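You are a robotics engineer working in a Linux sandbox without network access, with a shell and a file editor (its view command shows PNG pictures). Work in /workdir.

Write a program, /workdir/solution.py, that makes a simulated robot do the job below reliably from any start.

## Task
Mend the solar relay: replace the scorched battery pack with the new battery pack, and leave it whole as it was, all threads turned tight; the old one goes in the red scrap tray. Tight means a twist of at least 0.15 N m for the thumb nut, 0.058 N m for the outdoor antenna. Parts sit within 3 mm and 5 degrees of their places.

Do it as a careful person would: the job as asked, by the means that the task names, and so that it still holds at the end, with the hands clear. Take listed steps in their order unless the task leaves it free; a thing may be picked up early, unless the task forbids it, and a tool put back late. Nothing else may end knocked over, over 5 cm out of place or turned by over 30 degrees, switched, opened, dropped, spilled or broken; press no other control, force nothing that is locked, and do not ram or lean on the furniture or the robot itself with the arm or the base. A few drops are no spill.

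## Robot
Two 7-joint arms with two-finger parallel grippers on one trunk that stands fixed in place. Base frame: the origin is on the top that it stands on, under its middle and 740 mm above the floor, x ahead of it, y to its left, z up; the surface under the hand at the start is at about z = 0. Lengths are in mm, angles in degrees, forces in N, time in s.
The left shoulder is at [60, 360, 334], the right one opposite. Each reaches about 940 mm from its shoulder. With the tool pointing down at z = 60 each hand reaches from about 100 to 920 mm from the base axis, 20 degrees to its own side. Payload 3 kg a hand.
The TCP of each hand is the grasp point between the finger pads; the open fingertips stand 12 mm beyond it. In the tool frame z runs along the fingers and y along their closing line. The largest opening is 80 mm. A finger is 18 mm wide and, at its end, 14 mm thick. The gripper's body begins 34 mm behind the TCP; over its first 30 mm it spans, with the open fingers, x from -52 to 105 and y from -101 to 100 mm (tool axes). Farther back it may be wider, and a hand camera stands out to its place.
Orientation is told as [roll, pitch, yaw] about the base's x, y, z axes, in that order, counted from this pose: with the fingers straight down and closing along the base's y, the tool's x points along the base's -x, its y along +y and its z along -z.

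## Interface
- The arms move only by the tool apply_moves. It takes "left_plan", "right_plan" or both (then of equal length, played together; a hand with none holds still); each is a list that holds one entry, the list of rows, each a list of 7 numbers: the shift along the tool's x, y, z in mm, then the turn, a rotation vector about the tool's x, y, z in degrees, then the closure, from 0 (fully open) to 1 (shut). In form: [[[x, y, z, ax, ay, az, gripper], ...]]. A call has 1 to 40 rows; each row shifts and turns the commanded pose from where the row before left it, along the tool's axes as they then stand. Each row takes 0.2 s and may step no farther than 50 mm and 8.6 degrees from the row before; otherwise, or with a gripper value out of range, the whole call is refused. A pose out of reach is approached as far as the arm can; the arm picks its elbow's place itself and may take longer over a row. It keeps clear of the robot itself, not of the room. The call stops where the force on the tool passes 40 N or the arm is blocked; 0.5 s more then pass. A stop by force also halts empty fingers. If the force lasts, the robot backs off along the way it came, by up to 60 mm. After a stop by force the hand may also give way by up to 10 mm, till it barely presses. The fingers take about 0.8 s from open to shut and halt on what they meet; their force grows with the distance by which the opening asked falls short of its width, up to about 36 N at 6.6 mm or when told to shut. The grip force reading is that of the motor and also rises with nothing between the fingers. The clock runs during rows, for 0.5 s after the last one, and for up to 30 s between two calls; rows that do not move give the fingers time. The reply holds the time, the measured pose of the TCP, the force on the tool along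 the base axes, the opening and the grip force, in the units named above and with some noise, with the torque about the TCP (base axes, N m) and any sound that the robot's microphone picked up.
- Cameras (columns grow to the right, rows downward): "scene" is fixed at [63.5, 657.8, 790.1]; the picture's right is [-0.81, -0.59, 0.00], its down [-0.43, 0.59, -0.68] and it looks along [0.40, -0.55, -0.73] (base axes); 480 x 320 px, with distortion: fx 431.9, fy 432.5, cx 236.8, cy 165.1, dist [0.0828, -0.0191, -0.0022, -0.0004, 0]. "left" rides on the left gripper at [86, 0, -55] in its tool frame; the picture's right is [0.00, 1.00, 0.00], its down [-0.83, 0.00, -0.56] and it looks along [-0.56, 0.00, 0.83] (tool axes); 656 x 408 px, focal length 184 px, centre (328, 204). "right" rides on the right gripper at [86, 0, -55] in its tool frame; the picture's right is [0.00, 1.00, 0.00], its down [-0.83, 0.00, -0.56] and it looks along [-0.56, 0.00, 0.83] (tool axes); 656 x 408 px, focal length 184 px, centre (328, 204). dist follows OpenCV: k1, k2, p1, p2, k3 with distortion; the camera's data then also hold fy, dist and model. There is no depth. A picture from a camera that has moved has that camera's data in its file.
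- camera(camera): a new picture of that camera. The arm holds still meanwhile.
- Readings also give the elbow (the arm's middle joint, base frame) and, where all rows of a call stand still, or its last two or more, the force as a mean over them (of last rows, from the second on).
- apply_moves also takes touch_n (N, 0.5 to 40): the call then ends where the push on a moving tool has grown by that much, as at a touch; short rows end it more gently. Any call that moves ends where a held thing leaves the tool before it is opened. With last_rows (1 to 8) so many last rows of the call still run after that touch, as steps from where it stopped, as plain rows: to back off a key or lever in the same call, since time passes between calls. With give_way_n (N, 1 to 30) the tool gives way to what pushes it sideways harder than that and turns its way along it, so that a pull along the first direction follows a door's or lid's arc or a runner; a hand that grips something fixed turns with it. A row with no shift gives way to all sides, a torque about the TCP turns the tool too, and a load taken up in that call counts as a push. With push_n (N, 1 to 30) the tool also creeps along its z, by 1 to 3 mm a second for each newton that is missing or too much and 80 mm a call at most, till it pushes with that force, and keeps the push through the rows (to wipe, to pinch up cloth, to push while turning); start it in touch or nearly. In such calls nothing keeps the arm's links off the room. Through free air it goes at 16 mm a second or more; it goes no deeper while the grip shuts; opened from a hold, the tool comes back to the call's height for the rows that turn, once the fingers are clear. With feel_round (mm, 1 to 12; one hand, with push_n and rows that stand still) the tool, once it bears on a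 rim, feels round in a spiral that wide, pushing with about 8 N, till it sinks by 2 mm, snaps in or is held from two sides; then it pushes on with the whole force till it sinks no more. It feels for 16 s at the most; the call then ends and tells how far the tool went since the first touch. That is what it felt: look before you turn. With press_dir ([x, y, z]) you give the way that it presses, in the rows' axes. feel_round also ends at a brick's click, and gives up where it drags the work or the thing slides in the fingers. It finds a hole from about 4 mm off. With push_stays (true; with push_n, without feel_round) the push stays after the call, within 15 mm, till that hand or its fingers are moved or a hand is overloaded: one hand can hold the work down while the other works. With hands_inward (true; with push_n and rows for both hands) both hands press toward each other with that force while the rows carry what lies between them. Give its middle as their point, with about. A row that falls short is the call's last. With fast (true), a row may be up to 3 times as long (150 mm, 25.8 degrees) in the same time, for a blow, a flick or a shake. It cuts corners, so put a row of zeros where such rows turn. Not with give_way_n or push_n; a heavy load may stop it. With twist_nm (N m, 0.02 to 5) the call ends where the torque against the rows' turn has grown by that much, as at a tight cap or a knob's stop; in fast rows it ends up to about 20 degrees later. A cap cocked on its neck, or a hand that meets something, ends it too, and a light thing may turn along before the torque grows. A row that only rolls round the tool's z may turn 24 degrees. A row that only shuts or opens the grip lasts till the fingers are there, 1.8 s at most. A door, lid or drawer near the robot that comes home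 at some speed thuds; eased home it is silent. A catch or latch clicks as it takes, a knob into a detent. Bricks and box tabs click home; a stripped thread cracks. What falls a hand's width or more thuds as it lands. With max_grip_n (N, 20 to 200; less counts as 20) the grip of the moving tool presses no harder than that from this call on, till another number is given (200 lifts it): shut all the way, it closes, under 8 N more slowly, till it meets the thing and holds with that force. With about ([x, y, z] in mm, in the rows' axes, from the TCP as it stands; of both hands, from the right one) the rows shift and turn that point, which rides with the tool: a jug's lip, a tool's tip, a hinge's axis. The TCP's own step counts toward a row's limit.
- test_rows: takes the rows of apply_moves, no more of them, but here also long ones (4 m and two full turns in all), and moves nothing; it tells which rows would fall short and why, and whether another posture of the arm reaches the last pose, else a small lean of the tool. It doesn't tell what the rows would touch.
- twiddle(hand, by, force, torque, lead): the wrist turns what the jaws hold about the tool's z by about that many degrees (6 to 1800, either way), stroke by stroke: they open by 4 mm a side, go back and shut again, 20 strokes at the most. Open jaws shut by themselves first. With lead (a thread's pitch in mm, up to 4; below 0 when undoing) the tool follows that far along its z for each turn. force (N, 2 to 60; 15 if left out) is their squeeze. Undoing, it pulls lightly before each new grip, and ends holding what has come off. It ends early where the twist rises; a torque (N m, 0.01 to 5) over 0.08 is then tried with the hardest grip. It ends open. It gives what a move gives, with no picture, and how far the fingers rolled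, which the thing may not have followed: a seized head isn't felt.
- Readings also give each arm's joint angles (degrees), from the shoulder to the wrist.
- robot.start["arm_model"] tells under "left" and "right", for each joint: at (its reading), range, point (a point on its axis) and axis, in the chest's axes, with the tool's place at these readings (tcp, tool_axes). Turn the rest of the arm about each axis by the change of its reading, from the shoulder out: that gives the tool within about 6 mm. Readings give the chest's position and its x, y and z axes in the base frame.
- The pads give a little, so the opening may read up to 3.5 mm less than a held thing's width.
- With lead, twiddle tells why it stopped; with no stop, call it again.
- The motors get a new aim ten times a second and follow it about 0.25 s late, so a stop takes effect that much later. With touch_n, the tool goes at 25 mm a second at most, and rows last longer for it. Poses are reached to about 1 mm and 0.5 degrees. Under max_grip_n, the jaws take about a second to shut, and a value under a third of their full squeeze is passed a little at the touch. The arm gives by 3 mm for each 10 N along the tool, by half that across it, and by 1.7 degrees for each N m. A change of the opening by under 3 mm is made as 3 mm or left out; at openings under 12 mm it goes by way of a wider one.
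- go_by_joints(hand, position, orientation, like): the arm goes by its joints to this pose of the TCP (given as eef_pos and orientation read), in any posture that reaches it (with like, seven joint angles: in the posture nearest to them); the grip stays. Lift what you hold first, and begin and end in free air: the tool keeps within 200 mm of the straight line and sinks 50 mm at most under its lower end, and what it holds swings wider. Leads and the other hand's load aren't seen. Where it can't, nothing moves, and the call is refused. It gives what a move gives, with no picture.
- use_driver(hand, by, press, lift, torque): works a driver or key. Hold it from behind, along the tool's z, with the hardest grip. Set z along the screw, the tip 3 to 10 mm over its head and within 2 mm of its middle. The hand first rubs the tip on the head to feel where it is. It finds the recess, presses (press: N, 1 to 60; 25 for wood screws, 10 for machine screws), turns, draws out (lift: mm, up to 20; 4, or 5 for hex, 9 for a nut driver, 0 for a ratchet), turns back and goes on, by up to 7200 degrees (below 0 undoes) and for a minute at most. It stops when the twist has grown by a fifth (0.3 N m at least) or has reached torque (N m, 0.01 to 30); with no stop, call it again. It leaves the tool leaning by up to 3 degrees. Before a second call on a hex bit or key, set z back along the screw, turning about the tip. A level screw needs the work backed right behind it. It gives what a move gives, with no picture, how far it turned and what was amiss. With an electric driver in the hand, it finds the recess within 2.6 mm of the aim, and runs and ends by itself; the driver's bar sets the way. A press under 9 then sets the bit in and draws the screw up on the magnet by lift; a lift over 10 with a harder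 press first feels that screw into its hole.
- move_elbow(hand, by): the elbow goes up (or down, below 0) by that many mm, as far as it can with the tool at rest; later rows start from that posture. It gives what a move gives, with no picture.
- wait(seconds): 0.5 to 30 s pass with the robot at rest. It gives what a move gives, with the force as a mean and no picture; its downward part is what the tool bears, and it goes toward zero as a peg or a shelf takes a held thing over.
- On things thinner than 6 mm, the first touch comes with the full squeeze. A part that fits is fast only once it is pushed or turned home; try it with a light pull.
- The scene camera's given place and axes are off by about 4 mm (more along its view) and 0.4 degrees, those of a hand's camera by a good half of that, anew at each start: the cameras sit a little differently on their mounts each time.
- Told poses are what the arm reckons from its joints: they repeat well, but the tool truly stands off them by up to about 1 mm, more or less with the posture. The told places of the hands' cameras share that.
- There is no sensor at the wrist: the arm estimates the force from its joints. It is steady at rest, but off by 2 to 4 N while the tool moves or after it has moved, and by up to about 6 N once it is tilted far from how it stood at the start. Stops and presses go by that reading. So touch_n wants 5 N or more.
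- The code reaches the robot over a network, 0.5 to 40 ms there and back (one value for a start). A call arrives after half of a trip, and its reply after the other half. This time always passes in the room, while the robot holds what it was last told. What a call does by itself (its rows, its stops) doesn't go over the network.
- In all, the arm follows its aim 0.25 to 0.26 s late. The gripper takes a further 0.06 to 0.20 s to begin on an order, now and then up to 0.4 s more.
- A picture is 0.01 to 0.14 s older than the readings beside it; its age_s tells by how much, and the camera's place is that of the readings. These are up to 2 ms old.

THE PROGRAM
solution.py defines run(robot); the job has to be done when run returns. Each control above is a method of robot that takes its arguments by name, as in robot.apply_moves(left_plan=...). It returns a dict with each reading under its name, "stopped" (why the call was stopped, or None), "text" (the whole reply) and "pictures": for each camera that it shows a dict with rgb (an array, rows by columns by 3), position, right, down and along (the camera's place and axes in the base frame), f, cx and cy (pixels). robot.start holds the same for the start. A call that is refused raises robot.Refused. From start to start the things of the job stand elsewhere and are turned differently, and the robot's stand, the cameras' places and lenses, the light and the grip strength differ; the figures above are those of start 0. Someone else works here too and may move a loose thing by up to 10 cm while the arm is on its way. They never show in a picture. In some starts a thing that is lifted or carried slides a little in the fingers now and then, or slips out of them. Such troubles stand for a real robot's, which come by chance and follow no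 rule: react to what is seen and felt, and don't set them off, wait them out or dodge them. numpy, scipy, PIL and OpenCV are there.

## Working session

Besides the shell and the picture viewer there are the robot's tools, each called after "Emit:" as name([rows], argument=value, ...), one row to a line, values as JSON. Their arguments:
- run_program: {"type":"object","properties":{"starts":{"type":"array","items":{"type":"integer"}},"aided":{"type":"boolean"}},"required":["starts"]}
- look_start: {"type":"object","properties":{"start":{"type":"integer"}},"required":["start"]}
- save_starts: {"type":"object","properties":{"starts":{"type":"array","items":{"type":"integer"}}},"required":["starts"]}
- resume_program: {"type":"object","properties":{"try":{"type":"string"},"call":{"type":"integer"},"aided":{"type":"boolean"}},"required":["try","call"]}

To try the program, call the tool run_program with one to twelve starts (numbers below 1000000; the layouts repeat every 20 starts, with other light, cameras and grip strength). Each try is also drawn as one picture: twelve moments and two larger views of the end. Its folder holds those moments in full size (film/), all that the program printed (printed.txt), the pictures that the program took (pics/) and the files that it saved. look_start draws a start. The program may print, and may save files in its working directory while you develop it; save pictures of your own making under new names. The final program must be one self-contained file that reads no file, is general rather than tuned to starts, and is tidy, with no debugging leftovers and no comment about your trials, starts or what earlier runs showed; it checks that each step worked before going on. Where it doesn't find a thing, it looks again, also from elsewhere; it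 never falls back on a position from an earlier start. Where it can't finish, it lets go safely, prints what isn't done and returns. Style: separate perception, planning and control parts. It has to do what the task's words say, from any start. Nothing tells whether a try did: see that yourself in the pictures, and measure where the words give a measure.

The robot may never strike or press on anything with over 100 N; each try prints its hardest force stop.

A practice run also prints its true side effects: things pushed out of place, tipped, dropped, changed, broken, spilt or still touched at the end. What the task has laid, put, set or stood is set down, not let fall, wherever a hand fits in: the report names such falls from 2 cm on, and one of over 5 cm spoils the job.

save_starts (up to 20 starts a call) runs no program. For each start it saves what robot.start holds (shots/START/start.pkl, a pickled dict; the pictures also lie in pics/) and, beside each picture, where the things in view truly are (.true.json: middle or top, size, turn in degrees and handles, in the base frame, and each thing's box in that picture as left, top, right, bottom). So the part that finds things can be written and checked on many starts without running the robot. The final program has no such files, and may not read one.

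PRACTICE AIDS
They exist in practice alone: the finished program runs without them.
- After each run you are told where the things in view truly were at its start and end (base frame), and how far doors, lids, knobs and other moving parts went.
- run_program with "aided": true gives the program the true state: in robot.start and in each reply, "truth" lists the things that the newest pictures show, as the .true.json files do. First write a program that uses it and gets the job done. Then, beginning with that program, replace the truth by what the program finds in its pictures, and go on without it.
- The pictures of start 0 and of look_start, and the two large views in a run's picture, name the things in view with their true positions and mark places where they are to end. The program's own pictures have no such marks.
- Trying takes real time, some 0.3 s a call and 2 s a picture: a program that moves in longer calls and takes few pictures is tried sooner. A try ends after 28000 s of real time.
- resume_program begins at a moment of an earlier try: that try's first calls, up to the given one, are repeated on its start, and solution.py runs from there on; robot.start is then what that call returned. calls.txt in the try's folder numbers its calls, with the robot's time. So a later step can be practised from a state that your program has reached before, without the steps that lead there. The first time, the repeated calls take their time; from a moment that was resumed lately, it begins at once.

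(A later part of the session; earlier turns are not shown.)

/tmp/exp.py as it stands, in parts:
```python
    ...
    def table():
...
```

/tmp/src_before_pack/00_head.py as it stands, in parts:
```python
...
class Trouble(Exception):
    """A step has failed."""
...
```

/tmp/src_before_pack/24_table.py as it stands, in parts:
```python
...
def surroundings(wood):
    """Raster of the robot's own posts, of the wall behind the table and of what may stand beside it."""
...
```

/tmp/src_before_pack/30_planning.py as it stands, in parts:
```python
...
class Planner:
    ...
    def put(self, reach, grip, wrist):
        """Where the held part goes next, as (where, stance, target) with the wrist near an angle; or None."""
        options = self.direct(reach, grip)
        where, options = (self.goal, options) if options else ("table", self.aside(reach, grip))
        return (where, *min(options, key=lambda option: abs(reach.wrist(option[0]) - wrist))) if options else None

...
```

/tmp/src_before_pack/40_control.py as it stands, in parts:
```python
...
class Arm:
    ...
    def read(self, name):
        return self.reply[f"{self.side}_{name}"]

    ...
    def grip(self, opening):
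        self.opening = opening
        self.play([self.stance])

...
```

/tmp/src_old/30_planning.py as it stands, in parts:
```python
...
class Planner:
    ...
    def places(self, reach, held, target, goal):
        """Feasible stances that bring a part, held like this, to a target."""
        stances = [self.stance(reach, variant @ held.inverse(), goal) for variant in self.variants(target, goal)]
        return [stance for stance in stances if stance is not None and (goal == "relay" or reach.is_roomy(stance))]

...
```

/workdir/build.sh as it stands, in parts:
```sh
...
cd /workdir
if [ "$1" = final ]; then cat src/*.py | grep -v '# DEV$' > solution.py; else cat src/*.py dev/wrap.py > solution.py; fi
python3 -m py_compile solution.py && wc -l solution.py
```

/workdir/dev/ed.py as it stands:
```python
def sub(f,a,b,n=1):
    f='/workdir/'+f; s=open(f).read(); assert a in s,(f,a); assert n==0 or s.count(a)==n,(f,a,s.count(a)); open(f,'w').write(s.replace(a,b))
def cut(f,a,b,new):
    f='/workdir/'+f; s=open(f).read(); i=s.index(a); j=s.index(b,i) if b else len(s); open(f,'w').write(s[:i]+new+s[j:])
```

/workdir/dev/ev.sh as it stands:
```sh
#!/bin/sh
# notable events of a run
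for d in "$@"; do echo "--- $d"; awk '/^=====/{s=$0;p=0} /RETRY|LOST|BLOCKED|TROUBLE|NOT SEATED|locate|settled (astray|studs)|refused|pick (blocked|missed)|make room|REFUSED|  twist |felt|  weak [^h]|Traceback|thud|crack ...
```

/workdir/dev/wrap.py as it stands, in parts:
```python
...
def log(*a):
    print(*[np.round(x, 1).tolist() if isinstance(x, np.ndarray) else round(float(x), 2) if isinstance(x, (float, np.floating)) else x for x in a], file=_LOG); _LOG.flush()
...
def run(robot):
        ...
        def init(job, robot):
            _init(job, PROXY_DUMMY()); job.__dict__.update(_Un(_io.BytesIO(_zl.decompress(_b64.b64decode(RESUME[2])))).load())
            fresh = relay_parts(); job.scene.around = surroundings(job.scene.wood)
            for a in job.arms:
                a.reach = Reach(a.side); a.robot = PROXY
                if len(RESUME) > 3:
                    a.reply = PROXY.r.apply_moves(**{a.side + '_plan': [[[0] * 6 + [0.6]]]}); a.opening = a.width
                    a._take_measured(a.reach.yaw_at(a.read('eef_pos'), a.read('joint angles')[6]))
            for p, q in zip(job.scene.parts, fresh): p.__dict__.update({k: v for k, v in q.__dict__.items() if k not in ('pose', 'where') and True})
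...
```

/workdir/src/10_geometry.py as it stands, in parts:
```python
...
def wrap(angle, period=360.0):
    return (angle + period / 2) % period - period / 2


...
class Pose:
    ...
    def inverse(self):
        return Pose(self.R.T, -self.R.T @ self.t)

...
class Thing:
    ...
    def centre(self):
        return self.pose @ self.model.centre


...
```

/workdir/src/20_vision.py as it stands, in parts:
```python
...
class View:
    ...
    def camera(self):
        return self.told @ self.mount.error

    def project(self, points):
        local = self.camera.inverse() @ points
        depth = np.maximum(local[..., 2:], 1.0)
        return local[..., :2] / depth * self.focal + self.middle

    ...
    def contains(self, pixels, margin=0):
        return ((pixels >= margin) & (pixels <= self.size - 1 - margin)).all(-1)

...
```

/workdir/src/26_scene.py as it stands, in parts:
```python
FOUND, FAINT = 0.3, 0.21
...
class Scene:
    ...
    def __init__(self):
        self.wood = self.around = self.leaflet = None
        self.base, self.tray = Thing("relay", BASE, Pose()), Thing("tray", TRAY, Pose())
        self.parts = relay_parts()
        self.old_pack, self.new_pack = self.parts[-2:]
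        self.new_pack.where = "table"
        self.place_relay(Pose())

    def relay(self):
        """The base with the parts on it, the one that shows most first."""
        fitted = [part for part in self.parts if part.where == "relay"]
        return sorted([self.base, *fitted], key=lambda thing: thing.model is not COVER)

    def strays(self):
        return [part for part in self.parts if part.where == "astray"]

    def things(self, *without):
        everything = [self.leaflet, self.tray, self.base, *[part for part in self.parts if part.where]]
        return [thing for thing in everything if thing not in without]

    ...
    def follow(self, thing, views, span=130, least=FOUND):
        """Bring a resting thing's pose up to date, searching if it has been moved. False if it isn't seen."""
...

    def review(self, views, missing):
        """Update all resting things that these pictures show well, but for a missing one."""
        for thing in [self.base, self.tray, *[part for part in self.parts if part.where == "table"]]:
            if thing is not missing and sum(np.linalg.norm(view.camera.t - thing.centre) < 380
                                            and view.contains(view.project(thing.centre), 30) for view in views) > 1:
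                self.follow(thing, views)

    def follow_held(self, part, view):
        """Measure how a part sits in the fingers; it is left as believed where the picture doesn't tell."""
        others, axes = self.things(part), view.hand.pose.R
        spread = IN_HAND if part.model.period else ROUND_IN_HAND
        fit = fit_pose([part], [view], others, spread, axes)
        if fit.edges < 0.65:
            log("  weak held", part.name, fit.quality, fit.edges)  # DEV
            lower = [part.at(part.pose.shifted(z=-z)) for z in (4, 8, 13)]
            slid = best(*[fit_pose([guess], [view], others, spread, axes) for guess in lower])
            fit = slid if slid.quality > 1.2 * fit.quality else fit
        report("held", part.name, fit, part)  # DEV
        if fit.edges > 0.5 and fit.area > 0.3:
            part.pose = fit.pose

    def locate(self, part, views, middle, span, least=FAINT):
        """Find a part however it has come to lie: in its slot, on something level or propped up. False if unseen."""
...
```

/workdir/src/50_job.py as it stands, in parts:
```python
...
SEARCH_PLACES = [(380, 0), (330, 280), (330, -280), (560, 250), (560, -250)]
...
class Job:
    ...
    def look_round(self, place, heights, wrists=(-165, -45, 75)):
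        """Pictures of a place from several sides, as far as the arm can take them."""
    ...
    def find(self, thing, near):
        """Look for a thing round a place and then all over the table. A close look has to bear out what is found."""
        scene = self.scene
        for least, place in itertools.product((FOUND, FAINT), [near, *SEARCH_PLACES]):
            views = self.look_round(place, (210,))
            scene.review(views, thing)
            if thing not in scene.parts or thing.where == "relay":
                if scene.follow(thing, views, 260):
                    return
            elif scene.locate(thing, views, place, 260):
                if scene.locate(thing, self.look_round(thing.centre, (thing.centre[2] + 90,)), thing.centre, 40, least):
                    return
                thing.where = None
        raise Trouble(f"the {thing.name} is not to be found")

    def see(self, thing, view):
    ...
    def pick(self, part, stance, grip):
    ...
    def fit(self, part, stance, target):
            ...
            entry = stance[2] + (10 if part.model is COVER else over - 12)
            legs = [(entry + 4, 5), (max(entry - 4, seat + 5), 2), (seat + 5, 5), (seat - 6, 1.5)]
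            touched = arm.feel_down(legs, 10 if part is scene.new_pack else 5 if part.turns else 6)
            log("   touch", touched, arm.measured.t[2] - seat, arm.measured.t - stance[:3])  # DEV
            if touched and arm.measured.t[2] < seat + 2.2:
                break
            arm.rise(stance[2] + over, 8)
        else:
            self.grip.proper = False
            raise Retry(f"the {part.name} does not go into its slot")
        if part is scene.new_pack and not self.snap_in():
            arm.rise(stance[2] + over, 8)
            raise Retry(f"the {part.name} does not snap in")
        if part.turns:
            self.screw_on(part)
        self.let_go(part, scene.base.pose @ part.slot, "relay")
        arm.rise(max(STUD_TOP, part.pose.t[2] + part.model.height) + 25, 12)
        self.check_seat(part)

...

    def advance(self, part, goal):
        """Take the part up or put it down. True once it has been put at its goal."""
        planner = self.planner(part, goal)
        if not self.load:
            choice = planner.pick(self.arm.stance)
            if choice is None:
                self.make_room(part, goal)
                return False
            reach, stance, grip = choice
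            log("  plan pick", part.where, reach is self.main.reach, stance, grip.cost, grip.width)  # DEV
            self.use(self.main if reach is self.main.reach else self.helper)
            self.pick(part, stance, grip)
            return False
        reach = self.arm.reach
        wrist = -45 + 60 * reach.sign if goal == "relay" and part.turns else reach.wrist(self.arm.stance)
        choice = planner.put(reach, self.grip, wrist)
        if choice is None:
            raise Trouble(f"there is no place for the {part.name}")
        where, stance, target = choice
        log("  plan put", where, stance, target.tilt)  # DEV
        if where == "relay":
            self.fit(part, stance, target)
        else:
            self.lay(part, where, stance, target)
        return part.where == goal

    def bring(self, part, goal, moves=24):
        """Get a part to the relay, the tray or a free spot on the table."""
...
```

```bash
cd /workdir && N=60 dev/ev.sh runs/055_start4108; grep -n "=====" runs/055_start4108/log.txt; for d in runs/055_start3114 runs/055_start3118 runs/055_start4109; do N=10 dev/ev.sh $d | grep -v twist; done
```

```text
--- runs/055_start4108
===== 10 new pack relay call 263 t 397
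LOST new pack a part has slipped out
   locate new pack q 0.81 e 0.95 n 150 moved [13.7, 12.3, -25.2] -0.7 tilt 0.0
   locate new pack q 0.75 e 0.88 n 150 moved [-0.3, 0.4, -0.1] 0.1 tilt 0.7
===== 15 cover relay call 386 t 570
LOST cover a part has slipped out
  weak antenna 0.0
   locate cover q 0.89 e 0.97 n 150 moved [-3.2, 20.5, -108.7] 1.4 tilt 0.0
   locate cover q 0.84 e 0.9 n 150 moved [-0.2, -0.0, 0.3] 0.1 tilt 0.1
RETRY the cover does not go into its slot
TROUBLE the cover could not be brought to the relay (the cover does not go into its slot)
== make room cover
39:===== 1 antenna table call 23 t 42
95:===== 2 thumb nut table call 60 t 96
167:===== 3 thumb nut table call 113 t 186
239:===== 4 cover table call 166 t 275
271:===== 5 board table call 182 t 296
303:===== 6 sleeve table call 198 t 316
335:===== 7 sleeve table call 214 t 335
368:===== 8 clamp table call 231 t 355
400:===== 9 old pack tray call 247 t 374
433:===== 10 new pack relay call 263 t 397
549:===== 11 clamp relay call 325 t 492
580:===== 12 sleeve relay call 340 t 511
611:===== 13 sleeve relay call 355 t 529
643:===== 14 board relay call 371 t 552
674:===== 15 cover relay call 386 t 570
--- runs/055_start3114
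===== 10 new pack relay call 265 t 424
LOST new pack a part has slipped out
   locate new pack q 0.84 e 0.94 n 150 moved [-7.4, 1.0, -74.2] 11.2 tilt 8.2
  settled astray [358.6, 69.1, 13.7] 8.16
   locate new pack q 0.8 e 0.89 n 150 moved [0.3, -0.2, 0.2] 11.0 tilt 9.9
  settled astray [358.8, 68.9, 13.9] 9.89
===== 16 thumb nut relay call 403 t 616
===== 17 thumb nut relay call 467 t 752
--- runs/055_start3118
===== 8 clamp table call 231 t 362
  weak clamp 0.49
===== 9 old pack tray call 247 t 381
LOST old pack a part has slipped out
   locate old pack q 0.65 e 0.84 n 150 moved [-6.4, 7.0, -74.5] -0.5 tilt 10.2
  settled astray [250.1, 127.1, 13.3] 10.25
   locate old pack q 0.65 e 0.83 n 150 moved [-0.0, -0.4, 0.4] -1.3 tilt 11.3
  settled astray [250.1, 126.6, 13.7] 11.28
===== 10 new pack relay call 291 t 455
LOST new pack a part has slipped out
--- runs/055_start4109
===== 16 thumb nut relay call 420 t 656
===== 17 thumb nut relay call 488 t 784
===== 18 antenna relay call 569 t 925
```

View /workdir/runs/055_start4108/film.png

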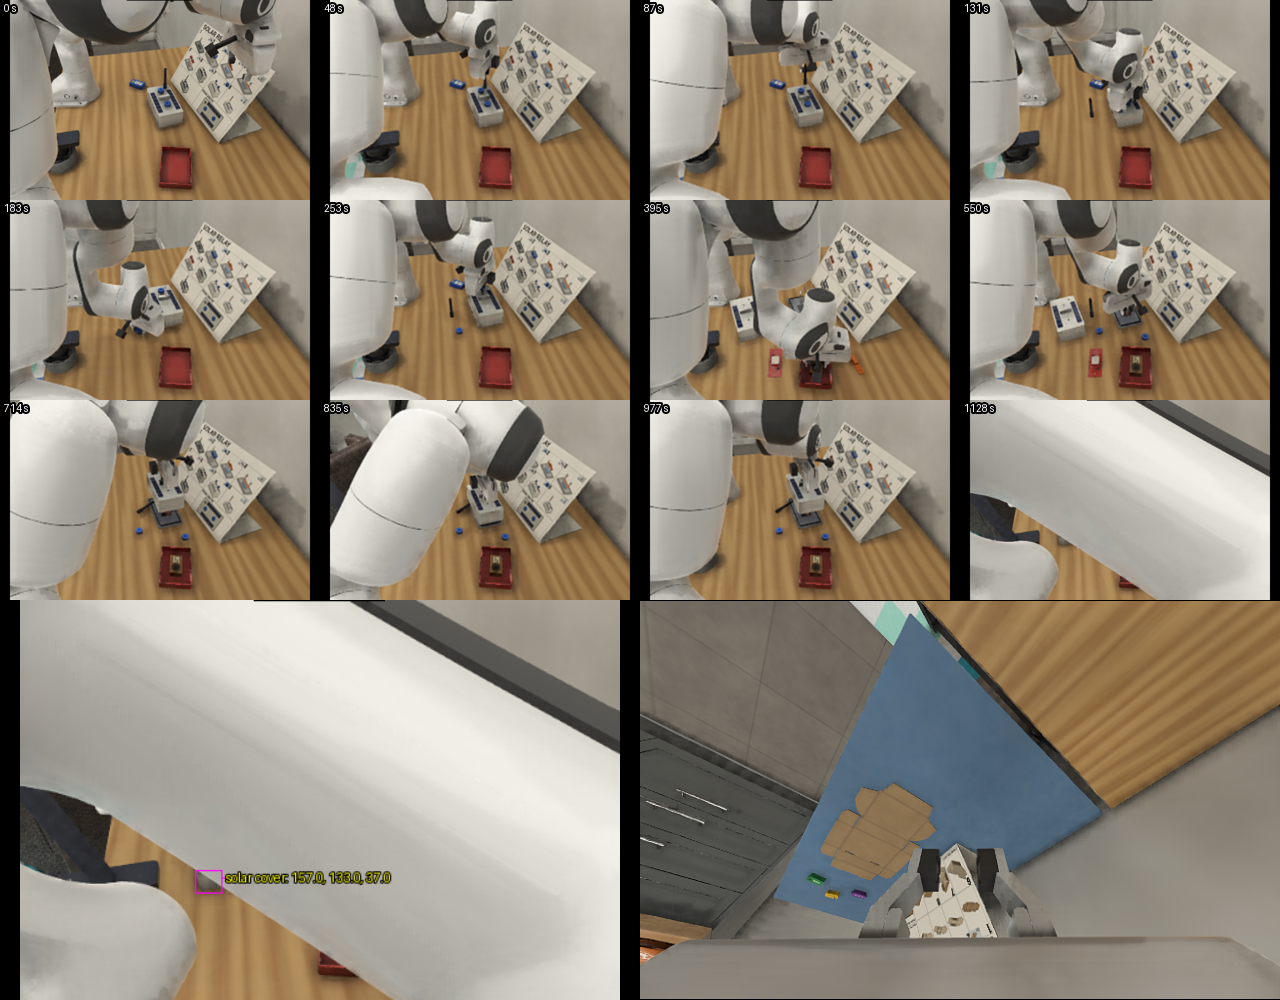

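```bash
cd /workdir && sed -n 674,800p runs/055_start4108/log.txt | grep -v "gap\|test" | cut -c1-190; cat dev/vis.py
```

```text
===== 15 cover relay call 386 t 570
  plan pick table True [156.0, 148.0, 71.0, 189.8, -0.0, 0.0] 0 13.9
#388 ap r 573.3 156.0 147.9 115.9 | -0.3 -0.1 -170.4 F -0.2 1.1 1.6 T 0.18 w 31.2 J 15 -104
#389 pic 82
   follow cover q 0.88 e 0.94 n 100 moved [0.5, -0.3, 0.0] 0.1 tilt 0.0
#390 ap r 574.4 156.1 147.9 116.0 | -0.3 -0.1 -170.4 F -0.2 1.1 1.6 T 0.18 w 31.2 J 15 -104
#391 ap r 576.7 156.7 147.5 70.8 | -0.3 -0.1 -170.4 F -0.4 0.0 -0.7 T 0.07 w 31.2 J 13 -102 touch=7
#392 pic 83
   follow cover q 0.84 e 0.87 n 100 moved [-0.1, -0.2, 0.0] -0.2 tilt 0.0
#393 ap r 577.9 156.6 147.6 70.9 | 0.1 -0.2 -170.0 F -0.85 0.7 0.62 T 0.1 w 13.7 J 13 -102
  plan put relay [385.8, 162.7, 81.0, 185.2, -0.0, 0.0] 0.0
#395 ap r 579.4 220.6 161.8 179.7 | 0.0 -0.1 -171.5 F -2.4 -2.1 0.5 T 0.11 w 0.0 J 13 -113 stopped in row 5 (right hand): the held thing left the tool; the commanded pose is now the measured
LOST cover a part has slipped out
#396 ap r 580.9 220.9 161.8 179.9 | 0.0 -0.1 -171.6 F -2.94 -1.54 0.55 T 0.09 w 31.9 J 13 -113
#397 ap r 582.2 220.7 161.5 239.4 | 0.0 -0.1 -171.6 F -0.2 -2.8 0.4 T 0.1 w 31.9 J 14 -114
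#399 ap r 584.2 239.5 143.8 210.3 | 0.0 -0.1 -124.5 F -0.4 1.2 1.1 T 0.02 w 31.9 J 18 -163
#400 pic 84
#402 ap r 588.1 239.9 143.7 210.4 | 0.0 -0.2 115.2 F -2.2 0.6 1.8 T 0.07 w 31.9 J 12 -44
#403 pic 85
#405 ap r 592.0 240.4 144.2 209.9 | -0.1 -0.1 -4.6 F -2.9 0.1 -0.1 T 0.1 w 31.9 J 1 75
#406 pic 86
   follow relay q 0.69 e 0.82 n 150 moved [0.2, 0.8, 0.0] 0.0 tilt 0.0
  weak antenna 0.0
   follow antenna q 0.15 e 0.25 n 150 moved [66.9, 30.3, 0.0] 3.5 tilt 0.0
   follow thumb nut q 0.76 e 0.87 n 150 moved [0.7, 0.1, 0.0] -0.2 tilt 0.0
  cands 0.89@[217, 182, 38]t0 0.89@[217, 182, 38]t0 0.70@[217, 182, 38]t0 0.70@[217, 182, 38]t0
   locate cover q 0.89 e 0.97 n 150 moved [-3.2, 20.5, -108.7] 1.4 tilt 0.0
  settled table [217.2, 182.3, 0.0] 0.0
#408 ap r 595.5 248.0 152.1 135.7 | -0.1 0.0 -5.0 F -2.3 -1.5 2.8 T 0.13 w 31.9 J 1 75
#409 pic 87
#411 ap r 599.4 248.2 152.2 136.0 | 0.1 -0.2 114.9 F -1.7 -0.4 0.3 T 0.05 w 31.9 J 20 -38
#412 pic 88
#414 ap r 603.2 247.8 151.9 136.9 | 0.2 0.1 -125.0 F -1.9 0.4 -0.8 T -0.01 w 31.9 J 40 -148
#415 pic 89
  cands 0.84@[217, 182, 38]t0 0.84@[217, 182, 38]t0 0.84@[217, 182, 38]t0 0.84@[217, 182, 38]t0
   locate cover q 0.84 e 0.9 n 150 moved [-0.2, -0.0, 0.3] 0.1 tilt 0.1
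  settled table [217.0, 182.4, 0.0] 0.0
  plan pick table True [217.0, 182.4, 71.0, 211.5, -0.0, 0.0] 0 13.9
#417 ap r 605.8 217.1 182.2 116.2 | -0.1 0.1 -148.5 F -0.3 -0.6 -0.2 T 0.07 w 31.9 J 34 -121
#418 pic 90
   follow cover q 0.9 e 0.97 n 100 moved [-0.1, 0.4, 0.0] -0.1 tilt 0.0
#419 ap r 606.8 217.3 183.2 116.4 | -0.1 0.1 -148.5 F -1.4 -0.8 -0.1 T 0.07 w 31.9 J 34 -121
#420 ap r 609.1 217.0 183.3 71.1 | -0.1 0.1 -148.5 F -2.3 -0.6 1.3 T 0.14 w 31.9 J 29 -118 touch=7
#421 pic 91
   follow cover q 0.9 e 0.92 n 100 moved [-0.1, -0.0, 0.0] -0.1 tilt 0.0
#422 ap r 610.4 216.8 183.2 70.7 | -0.1 0.1 -148.5 F -2.76 -0.09 1.4 T 0.15 w 13.7 J 29 -118
  plan put relay [386.0, 163.5, 81.0, 185.2, -0.0, 0.0] 0.0
#424 ap r 613.2 385.9 164.1 158.9 | 0.1 0.0 -174.9 F -1.3 -1.2 -0.5 T 0.05 w 13.7 J 29 -115
#425 pic 92
   held cover q 0.84 e 0.87 n 100 moved [-0.5, -0.0, 0.7] 0.0 tilt 0.4
   in hand [-0.5, -0.1, 70.3] [-90.0, 0.1, 0.3]
   follow relay q 0.9 e 0.97 n 100 moved [-0.7, -0.4, -0.0] -0.0 tilt 0.0
#426 ap r 614.2 385.6 162.7 152.3 | 0.1 0.0 -174.9 F -1.1 -2.9 -0.4 T 0.08 w 13.7 J 28 -115
#427 ap r 616.9 385.3 163.1 111.6 | -0.1 0.2 -174.9 F -1.4 -0.8 -0.1 T 0.21 w 13.7 J 25 -113 touch=6 stopped in row 10 (right hand): TOUCH
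   touch True 31.32 [-0.2, 0.2, 31.3]
#428 ap r 618.8 385.4 162.1 157.9 | -0.1 0.3 -175.0 F -1.9 0.8 -3.3 T 0.04 w 13.7 J 28 -115
#429 pic 93
   held cover q 0.77 e 0.8 n 100 moved [-0.1, 0.1, -0.0] 0.2 tilt 0.1
   in hand [-0.6, -0.3, 70.3] [-90.2, -0.0, 0.4]
   follow relay q 0.9 e 0.97 n 100 moved [0.2, -0.2, -0.0] 0.0 tilt 0.0
#430 ap r 619.8 385.5 163.0 152.2 | -0.1 0.3 -174.9 F -2.1 0.0 -0.9 T 0.16 w 13.7 J 27 -115
#431 ap r 622.6 385.7 163.2 110.3 | -0.1 0.2 -174.9 F -2.4 1.1 -0.9 T 0.04 w 13.7 J 26 -113 touch=6 stopped in row 11 (right hand): TOUCH
   touch True 30.01 [-0.1, 0.5, 30.0]
#432 ap r 624.5 385.9 162.6 157.6 | -0.1 0.3 -174.9 F -2.6 0.3 -1.7 T -0.05 w 13.7 J 28 -115
#433 pic 94
   held cover q 0.82 e 0.86 n 100 moved [-0.5, 0.3, 0.0] 0.1 tilt 0.7
   in hand [-1.1, -0.7, 70.3] [-90.3, -0.4, 0.8]
   follow relay q 0.86 e 0.95 n 100 moved [-0.2, -0.1, -0.0] 0.0 tilt 0.0
#434 ap r 625.5 384.3 162.8 152.1 | 0.5 1.0 -175.0 F -1.7 -0.7 -2.0 T 0.02 w 13.7 J 28 -114
#435 ap r 628.2 384.6 162.6 110.3 | 0.4 0.8 -174.9 F -4.6 0.7 -2.8 T 0.02 w 13.7 J 26 -112 touch=6 stopped in row 11 (right hand): TOUCH
   touch True 30.01 [0.3, 0.0, 30.0]
#436 ap r 630.1 384.7 163.0 158.4 | 0.4 1.0 -175.0 F -1.9 0.0 -1.2 T 0.05 w 13.7 J 28 -114
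#437 pic 95
   held cover q 0.81 e 0.85 n 100 moved [-0.6, 0.0, 0.1] 0.0 tilt 0.3
   in hand [-1.7, -1.0, 70.2] [-90.3, -0.6, 1.3]
   follow relay q 0.87 e 0.95 n 100 moved [0.2, 0.1, -0.0] 0.0 tilt 0.0
#438 ap r 631.2 386.5 162.2 152.3 | 0.6 1.5 -175.0 F -1.9 -0.6 -0.2 T 0.14 w 13.7 J 28 -113
#439 ap r 634.4 386.0 163.1 96.8 | 0.6 1.5 -174.9 F -2.4 -0.8 -1.3 T 0.09 w 13.7 J 25 -110 touch=6 stopped in row 13 (right hand): TOUCH
   touch True 16.56 [-0.8, 0.2, 16.6]
#440 ap r 636.7 386.5 162.7 158.1 | 0.6 1.5 -175.0 F -2.0 0.2 -2.8 T -0.03 w 13.7 J 29 -113
#441 pic 96
   held cover q 0.82 e 0.87 n 100 moved [-0.0, -0.3, -0.0] 0.0 tilt 0.3
   in hand [-1.8, -0.8, 70.2] [-90.2, -0.4, 1.4]
   follow relay q 0.9 e 0.97 n 100 moved [-0.2, -0.0, -0.0] 0.1 tilt 0.0
#442 ap r 637.8 385.3 161.6 151.5 | 0.6 1.5 -175.0 F -2.9 -0.1 -0.7 T 0.1 w 13.7 J 28 -113
#443 ap r 641.1 385.7 162.1 95.9 | 0.5 1.4 -174.9 F -2.7 -1.3 0.0 T 0.16 w 13.7 J 26 -110 touch=6 stopped in row 14 (right hand): TOUCH
   touch True 15.64 [0.2, 0.3, 15.6]
#444 ap r 643.4 385.5 162.0 157.5 | 0.6 1.5 -175.0 F -2.1 0.3 -2.1 T -0.08 w 13.7 J 29 -113
#445 pic 97
   held cover q 0.82 e 0.87 n 100 moved [-0.2, 0.1, -0.0] 0.1 tilt 0.1
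   in hand [-1.9, -0.9, 70.2] [-90.2, -0.5, 1.5]
   follow relay q 0.92 e 0.97 n 100 moved [0.1, 0.0, -0.0] -0.1 tilt 0.0
#446 ap r 644.5 386.1 163.5 152.1 | 0.6 1.5 -175.0 F -1.1 0.4 -1.8 T 0.11 w 13.7 J 29 -113
#447 ap r 647.8 386.1 163.8 96.2 | 0.6 1.4 -174.9 F -2.8 0.0 -1.9 T 0.21 w 13.7 J 26 -110 touch=6 stopped in row 14 (right hand): TOUCH
import json,glob,sys,os
import numpy as np, cv2
G=globals()
for f in sorted(glob.glob('/workdir/src/*.py')): exec(open(f).read(),G)
def log(*a): print(*a)
def report(tag,name,fit,thing): print(tag,name,f'q{fit.quality:.2f} e{fit.edges:.2f} a{fit.area:.2f} n{fit.count}',fit.pose.t-thing.pose.t,round(fit.pose.tilt,1))
def load(path,mount,w,tcp=None):
    p=json.load(open(path[:-4]+'.json')); p['rgb']=cv2.imread(path)[...,::-1]
    R=np.column_stack([p['right'],p['down'],p['along']]); v=View(p,mount,tcp if tcp is not None else (Pose(R,p['position'])@CAMERA_IN_TOOL.inverse()).t,w); v.name=os.path.basename(path); return v
def draw(v,things,others=(),s=3,pad=15,crop=True,hand=False):
    im=cv2.resize((np.clip(v.image,0,1)*255).astype(np.uint8),None,fx=s,fy=s,interpolation=cv2.INTER_CUBIC)
    pts,pix,nr,col=outline(v,things,others)
    if hand:
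        g=np.mgrid[0:656:3,0:408:3].reshape(2,-1).T.astype(float); c=v.cast(g,[])[1]
        for q in g[c==HAND]: cv2.circle(im,tuple(((q+.5)*s).astype(int)),1,(255,0,255),-1)
    if len(pix):
        off,conf=trace(v,pix,nr,col,2.5)
        for q,o,c in zip(pix,off,conf):
            cv2.circle(im,tuple(np.rint(((q+.5)*s-.5)*16).astype(int)),18,(0,255,0) if abs(o)<.9 and c>.25 else (255,0,255) if c>.25 else (0,255,255),-1,cv2.LINE_AA,4)
    if crop:
        c=np.clip(v.project(np.vstack([t.pose@t.model.corners for t in things])),0,v.size-1)
        lo=np.maximum(c.min(0)-pad,0).astype(int)*s; hi=(c.max(0)+pad).astype(int)*s
        im=im[lo[1]:hi[1],lo[0]:hi[0]]
    return np.ascontiguousarray(im[::-1,::-1])
def sheet(ims,out='/workdir/pics/m.png',W=1400,H=None):
    if H: ims=[cv2.resize(i,None,fx=min(H/i.shape[0],W/i.shape[1]),fy=min(H/i.shape[0],W/i.shape[1]),interpolation=cv2.INTER_AREA) for i in ims]
    x=y=h=0; pl=[]
    for i in ims:
        if x+i.shape[1]>W and x: x=0; y+=h; h=0
        pl.append((x,y)); x+=i.shape[1]+3; h=max(h,i.shape[0]+3)
    S=np.zeros((y+h,max(a+i.shape[1] for (a,b),i in zip(pl,ims)),3),np.uint8)
    for (a,b),i in zip(pl,ims): S[b:b+i.shape[0],a:a+i.shape[1]]=i
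    cv2.imwrite(out,S[...,::-1])
def ortho(v,pose,z,lx,ly,s=6):
    X,Y=np.meshgrid(np.arange(-lx*s/2,lx*s/2)/s,-np.arange(-ly*s/2,ly*s/2)/s)
    px=v.project(pose@np.stack([X,Y,np.full(X.shape,z)],-1)).astype(np.float32)
    im=(np.clip(cv2.remap(v.image,px,None,cv2.INTER_CUBIC),0,1)*255).astype(np.uint8)
    for k in range(-int(lx/20)*10,int(lx/2)+1,10):
        for j in range(-int(ly/20)*10,int(ly/2)+1,10): cv2.circle(im,(int(lx*s/2+k*s),int(ly*s/2-j*s)),3 if k==0 or j==0 else 1,(0,255,0),-1)
    return im

import pickle,time
np.set_printoptions(precision=1,suppress=True)
F=Pose.flat
def runviews(d,mounts=None):
    mounts=mounts or {'left':Mount(),'right':Mount()}
    P=pickle.load(open(d+'/pics.pkl','rb')); fs=sorted(f for f in glob.glob(d+'/pics/*.png') if not os.path.basename(f).startswith('000'))
    vs=[]
    for p,f in zip(P,fs):
        v=load(f,mounts[p['side']],p['w'],p['pos']); v.truth=p['truth']; v.side=p['side']; v.n=p['n']; vs.append(v)
    return vs
def state(d,i):
    """view i of a run with the believed scene before it was used"""
    P=pickle.load(open(d+'/pics.pkl','rb')); fs=sorted(f for f in glob.glob(d+'/pics/*.png') if not os.path.basename(f).startswith('000'))
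    fs.sort(key=lambda f:int(os.path.basename(f).split('_')[0])); fs=fs[-len(P):]; p=P[i]; m=Mount(); m.error=Pose(*p['mount']); m.known=True
    v=load(fs[i],m,p['w'],p['pos']); v.truth=p['truth']; sc=Scene()
    sc.base.pose=Pose(*p['base']); sc.tray.pose=Pose(*p['tray']); sc.leaflet=p['leaflet'] and Thing('leaflet',LEAFLET,Pose(*p['leaflet']))
    for q,(w,R,t) in zip(sc.parts,p['parts']): q.where=w; q.pose=Pose(R,t)
    return v,sc
def held_views(d):
    P=pickle.load(open(d+'/pics.pkl','rb'))
    return [(i,[w for w,_,_ in p['parts']].index('hand')) for i,p in enumerate(P) if 'parts' in p and 'hand' in [w for w,_,_ in p['parts']]]
import io,zlib,base64
class _Un(pickle.Unpickler):
    def persistent_load(s,k): return G.get(k)
def step(d,i):
    j=Job.__new__(Job); j.__dict__.update(_Un(io.BytesIO(zlib.decompress(base64.b64decode(pickle.load(open(f'{d}/step{i}.pkl','rb'))[2])))).load()); j.scene.around=surroundings(j.scene.wood); return j
def locates(d):
    """(pic indices, step) of each locate in a run"""
    import re
    out=[]; pics=[]; step=0
    for l in open(d+'/log.txt'):
        if l.startswith('====='): step=int(l.split()[1])
        m=re.match(r'#\d+ pic (\d+)',l)
        if m: pics.append(int(m[1]))
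        if re.match(r'LOST|RETRY|DROP|  settled|   locate ',l) and not l.startswith('   locate '): pics=[]
        if l.startswith('   locate '): out.append((pics[-3:],step,l.split(' q ')[0][10:])); pics=[]
    return out
def lost_state(d,pics,name):
    vs=[state(d,i)[0] for i in pics]; sc=state(d,pics[-1])[1]
    for v in vs: v.mount=vs[0].mount
    c=[p for p in sc.parts if p.name==name and p.where in (None,'astray')] or [p for p in sc.parts if p.name==name]
    return vs,sc,c[0]
```

```bash
cd /workdir && for d in runs/04[4-9]_* runs/05*; do [ -f $d/log.txt ] && awk -v d=$d '/^=====/{s=$2;p=0} /^(LOST|DROP|BLOCKED)/{p=1} /plan pick/{p=0} p&&/^   follow/{n++; match($0,/ q [0-9.]+/); q=substr($0,RSTART+3,RLENGTH-3); if(q+0<0.3) print d,s,substr($0,1,150)}' $d/log.txt; done | head -60; grep -c "^   follow" runs/054_*/log.txt | head -3
```

```text
runs/045_start409 15    follow thumb nut q 0.06 e 0.17 n 150 moved [66.4, 43.0, 0.0] -50.7 tilt 0.0 ERR [68.3, 42.8, 0.0] - tilt 0
runs/045_start410 4    follow relay q 0.04 e 0.1 n 150 moved [-0.9, 1.1, 0.0] -0.0 tilt 0.0 ERR [-0.8, 0.9, 0.0] 0.2 tilt 0
runs/045_start414 4    follow relay q 0.03 e 0.07 n 150 moved [0.6, -0.0, 0.0] -0.1 tilt 0.0 ERR [0.7, 0.2, 0.0] -0.2 tilt 0
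runs/049_start2103 4    follow relay q 0.03 e 0.08 n 150 moved [0.9, 0.7, 0.0] -0.1 tilt 0.0
runs/051_start2110 14    follow relay q 0.28 e 0.58 n 150 moved [-0.4, -0.3, -0.0] 0.0 tilt 0.0
runs/054_start420 4    follow relay q 0.04 e 0.09 n 150 moved [2.6, 0.8, -0.0] 0.2 tilt 0.0 ERR [1.9, 1.3, -0.0] 0.1 tilt 0
runs/054_start420 9    follow antenna q 0.09 e 0.21 n 150 moved [4.6, -17.0, -0.0] 10.0 tilt 0.0 ERR [-27.6, 29.5, 41.0] - tilt 92
runs/054_start423 15    follow antenna q 0.07 e 0.22 n 150 moved [-64.5, -74.4, -0.0] 47.6 tilt 0.0 ERR [-11.3, -109.7, 40.0] - tilt 89
runs/054_start423 15    follow antenna q 0.13 e 0.22 n 150 moved [-12.7, 45.9, 0.0] -15.7 tilt 0.0 ERR [40.5, 10.6, 40.0] - tilt 89
runs/054_start423 15    follow antenna q 0.15 e 0.24 n 100 moved [-55.1, 25.5, -0.0] 50.5 tilt 0.0 ERR [-1.9, -9.7, 40.0] - tilt 89
runs/054_start423 15    follow antenna q 0.08 e 0.32 n 150 moved [-76.2, -55.0, -0.0] -70.9 tilt 0.0 ERR [-23.0, -90.3, 40.0] - tilt 89
runs/054_start423 15    follow antenna q 0.16 e 0.27 n 150 moved [-12.8, 46.2, 0.0] -3.6 tilt 0.0 ERR [40.4, 11.0, 40.0] - tilt 89
runs/054_start423 15    follow antenna q 0.13 e 0.23 n 100 moved [-46.3, 19.6, -0.0] -59.4 tilt 0.0 ERR [6.9, -15.6, 40.0] - tilt 89
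runs/055_start4108 15    follow antenna q 0.15 e 0.25 n 150 moved [66.9, 30.3, 0.0] 3.5 tilt 0.0
runs/054_start420/log.txt:95
runs/054_start421/log.txt:84
runs/054_start422/log.txt:3
```

```bash
cd /workdir && cat dev/ed.py dev/resume.py dev/stuck.py dev/unstick.py dev/landings.py dev/synth.py | head -200
```

```text
def sub(f,a,b,n=1):
    f='/workdir/'+f; s=open(f).read(); assert a in s,(f,a); assert n==0 or s.count(a)==n,(f,a,s.count(a)); open(f,'w').write(s.replace(a,b))
def cut(f,a,b,new):
    f='/workdir/'+f; s=open(f).read(); i=s.index(a); j=s.index(b,i) if b else len(s); open(f,'w').write(s[:i]+new+s[j:])
import sys,pickle,subprocess
r=pickle.load(open(f'{sys.argv[1]}/step{sys.argv[2]}.pkl','rb'))
subprocess.run(['./build.sh','dev']); s=open('solution.py').read().replace('RESUME = None',f'RESUME = {r!r}'); open('solution.py','w').write(s); print('call',r[1])
exec(open('/workdir/dev/vis.py').read())
import re
def log(*a): pass
def report(*a): pass
def stuck(d):
    """job, part, goal at the end of a run that found no grip (cached)"""
    steps=sorted(int(os.path.basename(f)[4:-4]) for f in glob.glob(d+'/step*.pkl')); s=steps[-1]; j=step(d,s); sc=j.scene
    for a in j.arms: a.reach=Reach(a.side)
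    for p,q in zip(sc.parts,relay_parts()): p.__dict__.update({k:v for k,v in q.__dict__.items() if k not in('pose','where')})
    name=re.findall(r'TROUBLE there is no way to grip the (.*)',open(d+'/log.txt').read())[0]
    pics=locates(d)[-1][0]; vs,sc2,part2=lost_state(d,pics,name); k=[0,1,2,3,4,5,6,7,8,9,7,6,5,4,3,2,1,0][s-1]; k=k if sc2.parts[k].name==name else sc2.parts.index(part2)
    sc.base.pose,sc.tray.pose=sc2.base.pose,sc2.tray.pose
    for p,q in zip(sc.parts,sc2.parts): p.pose,p.where=q.pose,q.where
    part=sc.parts[k]
    if os.path.exists(d+'/stuck.pkl'): R,t,part.where=pickle.load(open(d+'/stuck.pkl','rb')); part.pose=Pose(R,t)
    else: sc.locate(part,vs,part.centre,40); pickle.dump((part.pose.R,part.pose.t,part.where),open(d+'/stuck.pkl','wb'))
    return j,part,'table' if s<9 else 'tray' if s==9 else 'relay'
def why(d):
    j,part,goal=stuck(d); return explain(d,j,part,goal)
def explain(d,j,part,goal):
    pl=j.planner(part,goal); sc=j.scene; t0=time.time(); c=pl.pick(j.arm.stance)
    s=f'{d} {part.name} {part.where} c {part.centre.round()} inbase {(sc.base.pose.inverse()@part.centre).round()} t {time.time()-t0:.0f} '
    if c: return s+f'OK {c[1].round()} cost {c[2].cost} land {pl.landing(c[2])[1]:.0f}'
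    t0=time.time(); sh=pl.shove(j.arm.stance); s+=f'SHOVE {sh and np.round(sh[1:]).tolist()} t {time.time()-t0:.0f} '
    cloud,h=pl.shapes(); near=[t for t in sc.things(part,sc.leaflet) if np.linalg.norm(t.centre-part.centre)<170]; flat=list(pl.approaches(part.pose,part.upright_grips(False)+part.leaning_grips))
    free=[x for x in flat if misses(x[0],x[1].opening,cloud) and pl.is_safe(x[1])]
    al=[(r,r.stance_for(t),g) for t,g in free for r in (pl.main,pl.helper) if r.allows(r.stance_for(t))]
    sl=sorted(slack(h,s_,hand_points(g.opening)) for r,s_,g in al)
    return s+f'flat {len(flat)} free {len(free)} allowed {len(al)} slack {np.round(sl[-1:])} dead {len(pl.dead_ends)} near '+','.join(f'{t.name}{np.linalg.norm(t.centre-part.centre):.0f}' for t in near if t.name!='relay' and getattr(t,"where","")!='relay')
if __name__=='__main__':
    from multiprocessing import Pool
    with Pool(2) as p:
        for r in p.imap(why,sys.argv[1:]): print(r)
# build solution.py that resumes a run where it found no grip
exec(open('/workdir/dev/stuck.py').read().split("if __name__")[0])
import subprocess
d=sys.argv[1]; j,part,goal=stuck(d); s=max(int(os.path.basename(f)[4:-4]) for f in glob.glob(d+'/step*.pkl'))
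L=open(d+'/log.txt').read().split('TROUBLE')[0]; call=int(re.findall(r'^#(\d+) ',L,re.M)[-1]); side=re.findall(r'^#\d+ ap (.) ',L,re.M)[-1]
j.arm=[a for a in j.arms if a.side[0]==side][0]
class P(pickle.Pickler):
    def persistent_id(s,o):
        if isinstance(o,Model): return next((k for k,v in G.items() if v is o),None)
        if isinstance(o,type) and G.get(o.__name__) is o: return o.__name__
for p in j.scene.parts: p.__dict__.pop('leaning_grips',None)
f=io.BytesIO(); P(f).dump(j.__dict__); r=(s,call,base64.b64encode(zlib.compress(f.getvalue())),True)
subprocess.run(['./build.sh','dev']); t=open('solution.py').read().replace('RESUME = None',f'RESUME = {r!r}; LAST = {s+int(sys.argv[2]) if len(sys.argv)>2 else s}'); open('solution.py','w').write(t); print('call',call)
exec(open('/workdir/dev/vis.py').read())
import re
TN={'thumb nut':'thumb nut','sleeve':'sleeve','antenna':'antenna','cover':'solar cover','board':'board','clamp':'clamp','old pack':'scorched','new pack':'new batt'}
def landings(d):
    try: P=pickle.load(open(d+'/pics.pkl','rb'))
    except Exception: return
    ev=None; step=0; pos=None
    for l in open(d+'/log.txt'):
        if l.startswith('====='): step=int(l.split()[1]) if l.split()[1].isdigit() else step+1
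        m=re.match(r'#\d+ ap . [\d.]+ (\S+) (\S+) (\S+)',l)
        if m: pos=np.array(list(map(float,m.groups())))
        if l.startswith('DROP'): kind='inj'
        if l.startswith('LOST'): ev=(l[5:].strip(),step,pos,locals().get('kind','real'),[]); kind='real'
        m=re.match(r'#\d+ pic (\d+)',l)
        if m and ev:
            ev[4].append(int(m[1]))
            if len(ev[4])==3:
                name,step,at,k,pics=ev; ev=None
                if pics[-1]>=len(P) or 'parts' not in P[pics[-1]]: continue
                ts=[t for i in pics for t in P[i]['truth'] or [] if TN[name] in t['name'] and 'centre' in t]
                others=[np.array(t) for (w,R,t),q in zip(P[pics[-1]]['parts'],relay_parts()) if q.name==name and w]
                ts=[t for t in ts if all(np.linalg.norm((t['centre']-o)[:2])>6 for o in others)]
                yield d,name,step,k,at,pics,(ts[-1] if ts else None),Pose(*P[pics[-1]]['base'])
if __name__=='__main__':
    R=[r for d in sys.argv[1:] for r in landings(d)]
    for d,name,step,k,at,pics,t,base in sorted(R,key=lambda r:(r[1],r[2])):
        print(d[5:].replace('_start',':'),name,'S%d'%step,k,'z%d'%at[2],*(['inbase',(base.inverse()@t['centre']).round().astype(int).tolist(),'d%d'%np.linalg.norm((t['centre']-at)[:2]),'tilt',t['tilt']] if t else ['unseen']))
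# synthetic landings -> planner chain
exec(open('/workdir/dev/vis.py').read())
from multiprocessing import Pool
from scipy.optimize import minimize
import collections
def log(*a): pass
ORDER=[0,1,2,3,4,5,6,7,8,9,7,6,5,4,3,2,1,0]
def dense(model):
    P=[model.skin]
    for s in model.solids:
        for f in s.faces:
            if np.linalg.norm(f-f.mean(0),axis=1).max()>8: P+= [np.random.default_rng(0).dirichlet(np.ones(len(f))*.5,int(np.linalg.norm(np.cross(f,np.roll(f,-1,0)).sum(0))/25)+1)@f]
    return np.vstack(P)-model.centre
def drop(part,surface,xy,R0):
    pts=dense(part.model)
    def z(a): p=pts@(turn([a[0],a[1],0])@R0).T+(*xy,0); return (cell_values(surface,p)-p[:,2]).max()
    a=np.zeros(2); cur=z(a)
    for st in (2,1,.5):
        for _ in range(40):
            c=min(((z(a+st*d),tuple(a+st*d)) for d in ring(1,0,n=16)[:,:2]))
            if c[0]<cur-1e-3: cur,a=c[0],np.array(c[1])
            else: break
    R=turn([*a,0])@R0
    return Pose(R,np.r_[xy,cur]-R@part.model.centre)
def make(case):
    d,s,seed=case; rng=np.random.default_rng(seed); j=step(d,s); sc=j.scene
    for a in j.arms: a.reach=Reach(a.side)
    for p,q in zip(sc.parts,relay_parts()): p.__dict__.update({k:v for k,v in q.__dict__.items() if k not in('pose','where')})
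    part=sc.parts[ORDER[s-1]]; goal='table' if s<9 else 'tray' if s==9 else 'relay'
    o=sc.things(part); surface=np.max([tops(t) for t in o if t is not sc.leaflet],0)
    tgt=sc.base.centre[:2] if s>9 else rng.normal(size=2)*100+part.centre[:2]
    for _ in range(50):
        xy=part.centre[:2]+unit(tgt-part.centre[:2])*rng.uniform(5,70)+rng.normal(size=2)*10
        k=0 if rng.random()<(.25 if part.model is ANTENNA else .7) else rng.integers(len(part.ways))
        if part.model is COVER: k=0
        pose=drop(part,surface,xy,turn([0,0,part.pose.yaw+rng.normal()*(15 if not k else 180)])@part.ways[k])
        t=part.at(pose); feet=(pose@part.model.skin); 
        if plausibility(t,surface)>.9 and t.centre[2]<(90 if s<4 or s>15 else 60) and (part.model is COVER or cell_values(grown(surface,4),feet).max()<feet[:,2].max()+40): break
    else: return None
    sc.settle(part,pose); return j,part,goal
def one(case):
    m=make(case)
    if not m: return case,'skip','',''
    j,part,goal=m; sc=j.scene; desc=f'{part.name} {part.where} inbase {(sc.base.pose.inverse()@part.centre).round().astype(int).tolist()} tilt {part.pose.tilt:.0f}'; chain=[]; t0=time.time()
    for _ in range(5):
        if part.where==goal: return case,'ok',desc,chain
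        pl=j.planner(part,goal); c=pl.pick(j.arm.stance)
        if c is None: return case,'nogrip',desc,chain
        reach,stance,grip=c; part.where='hand'; c=j.planner(part,goal).put(reach,grip,reach.wrist(stance))
        if c is None: return case,'noput',desc,chain
        where,st2,target=c; chain.append(f'{np.hypot(*stance[4:]):.0f}>{np.hypot(*st2[4:]):.0f}:{where[:3]}{target.tilt:.0f}')
        if where=='table': sc.settle(part,settled(part,target,0))
        else: part.where=where
    return case,'loop',desc,chain
if __name__=='__main__':
    steps=list(map(int,sys.argv[1].split(','))); n=int(sys.argv[2])
    cases=[(d,s,1000*i+s+37*k) for i,d in enumerate(sorted(glob.glob('runs/035_*'))) for s in steps for k in range(n)]
    with Pool(2) as p: R=p.map(one,cases,1)
    cnt=collections.defaultdict(collections.Counter)
    for c,r,desc,ch in R: cnt[c[1]][r]+=1
    for s in cnt: print(s,relay_parts()[ORDER[s-1]].name,dict(cnt[s]))
    for c,r,desc,ch in sorted(R,key=lambda r:r[2]):
        if r not in('ok','skip') or len(sys.argv)>3: print(c[0][-3:],c[1],c[2],r,desc,*ch[:3])
```

```bash
cd /workdir && cat > dev/natural.sh <<'EOF'
#!/bin/sh
# natural slip-outs: part, step, height, how it settled
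for d in "$@"; do [ -f $d/log.txt ] && awk -v d=$d '/^=====/{s=$2;inj=0} /^DROP/{inj=1} /left the tool/{z=$7; match($0,/row [0-9]+/); r=substr($0,RSTART,RLENGTH)} /^LOST/{if(!inj){printf "\n%s S%s %s %s z%d %s",d,s,$2,$3,z,r; p=1} inj=0} p&&/  settled/{printf " -> %s t%d",$2,$NF; p=0} /TROUBLE/{printf " TROUBLE"}' $d/log.txt; done | grep LOST -v | grep " S[0-9]"
EOF
chmod +x dev/natural.sh; dev/natural.sh runs/03[5-9]_* runs/04* runs/05* | sed 's/runs\///' | sort -k2,2V | cut -c1-100; ls -d runs/03[5-9]_* runs/04* runs/05* | wc -l
```

```text
035_start209 S4 cover  z158 row 8 -> studs t0
049_start2103 S4 cover a z152 row 7 -> studs t0 TROUBLE
047_start1114 S9 old pack z82 row 5 -> studs t0 TROUBLE
047_start1117 S9 old pack z76 row 4 -> studs t0
047_start1124 S9 old pack z95 row 6 -> astray t5
051_start2128 S9 old pack z75 row 6 -> astray t89 TROUBLE
052_start2128 S9 old pack z75 row 6 -> astray t95
055_start3118 S9 old pack z111 row 8 -> astray t10
051_start2110 S10 new pack z51 row 6 -> table t0
052_start2128 S10 new pack z113 row 8 -> table t0 TROUBLE TROUBLE TROUBLE TROUBLE TROUBLE TROUBLE
055_start3114 S10 new pack z111 row 18 -> astray t8
055_start3118 S10 new pack z111 row 11 -> table t0
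055_start4108 S10 new pack z48 row 36 -> table t0
035_start223 S12 sleeve  z47 row 6 -> table t0 TROUBLE TROUBLE TROUBLE TROUBLE TROUBLE TROUBLE TROUB
051_start2110 S14 board a z102 row 6 -> studs t0
045_start410 S15 cover  z104 row 4 -> table t0 TROUBLE TROUBLE TROUBLE
045_start415 S15 cover  z104 row 4 -> table t0
055_start4106 S15 cover a z179 row 4 -> table t0
055_start4108 S15 cover a z179 row 5 -> table t0 TROUBLE
045_start415 S16 thumb nut z95 row 7 -> studs t0 TROUBLE TROUBLE
051_start2110 S16 thumb nut z91 row 4 -> table t0
130
```

```bash
cd /workdir && python3 - <<'EOF'
exec(open('dev/ed.py').read())
sub('src/26_scene.py','''        self.wood = self.around = self.leaflet = None
''','''        self.wood = self.around = self.leaflet = None
        self.missed = []
''')
cut('src/26_scene.py','    def review(self','    def follow_held','''    def review(self, views, missing):
        """Update all resting things that these pictures show well, but for a missing one. Note parts that are gone."""
        for thing in [self.base, self.tray, *[part for part in self.parts if part.where == "table"]]:
            if thing is not missing and sum(np.linalg.norm(view.camera.t - thing.centre) < 380
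                                            and view.contains(view.project(thing.centre), 30) for view in views) > 1:
                if not self.follow(thing, views) and thing in self.parts and thing not in self.missed:
                    self.missed.append(thing)

''')
sub('src/26_scene.py','''    def things(self, *without):''','''    def lies_on_relay(self, part):
        return (np.abs(self.base.pose.inverse() @ part.pose @ part.model.skin) < (92, 50, 200)).all(1).any()

    def things(self, *without):''')
sub('src/50_job.py','''        scene = self.scene
        for least, place in itertools.product((FOUND, FAINT), [near, *SEARCH_PLACES]):''','''        scene, is_loose = self.scene, thing in self.scene.parts and thing.where != "relay"
        for least, place in itertools.product((FOUND, FAINT), [near, *SEARCH_PLACES]):''')
sub('src/50_job.py','''            if thing not in scene.parts or thing.where == "relay":
                if scene.follow(thing, views, 260):
                    return
            elif scene.locate(thing, views, place, 260):
                if scene.locate(thing, self.look_round(thing.centre, (thing.centre[2] + 90,)), thing.centre, 40, least):
                    return
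                thing.where = None
        raise Trouble(f"the {thing.name} is not to be found")
''','''            if self.spot(thing, views, place, least) if is_loose else scene.follow(thing, views, 260):
                return
        raise Trouble(f"the {thing.name} is not to be found")

    def spot(self, part, views, place, least):
        """Find a loose part in pictures of a place. A close look has to bear out what is found."""
        scene, believed = self.scene, (part.where, part.pose)
        if scene.locate(part, views, place, 260):
            if scene.locate(part, self.look_round(part.centre, (part.centre[2] + 90,)), part.centre, 40, least):
                return True
        part.where, part.pose = believed
        return False
''')
sub('src/50_job.py','''"""Look for a thing round a place and then all over the table. A close look has to bear out what is found."""''','''"""Look for a thing round a place and then all over the table."""''')
sub('src/50_job.py','''            self.grip.proper = False
''','''            self.grip.proper = False
            scene.review(self.look_round(scene.base.centre, (250,)), part)
''')
sub('src/50_job.py','''    def advance(self, part, goal):
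        """Take the part up or put it down. True once it has been put at its goal."""
        planner = self.planner(part, goal)
        if not self.load:
            choice = planner.pick(self.arm.stance)
''','''    def tidy(self, part, goal):
        """Look for other parts that have gone from their places; before fitting, take any that has fallen on the relay."""
        scene = self.scene
        for other in list(scene.missed):
            with contextlib.suppress(Trouble):
                self.find(other, other.centre)
        scene.missed.clear()
        for other in scene.strays() if goal == "relay" else ():
            if other is not part and other.where == "astray" and scene.lies_on_relay(other):
                self.bring(other, "table", 12)

    def advance(self, part, goal):
        """Take the part up or put it down. True once it has been put at its goal."""
        if not self.load:
            self.tidy(part, goal)
            choice = self.planner(part, goal).pick(self.arm.stance)
''')
sub('src/50_job.py','choice = planner.put(reach, self.grip, wrist)','choice = self.planner(part, goal).put(reach, self.grip, wrist)')
sub('src/50_job.py','"""Look for other parts that have gone from their places; before fitting, take any that has fallen on the relay."""','"""Look for parts that have gone from their places. Before fitting, take away what has fallen on the relay."""')
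sub('dev/wrap.py','job.scene.around = surroundings(job.scene.wood)',"job.scene.around = surroundings(job.scene.wood); job.scene.__dict__.setdefault('missed', [])")
sub('dev/vis.py','j.scene.around=surroundings(j.scene.wood);','j.scene.around=surroundings(j.scene.wood); j.scene.missed=[];')
EOF
python3 dev/resume.py runs/055_start4108 15
```

```text
2351 solution.py
call 386
```

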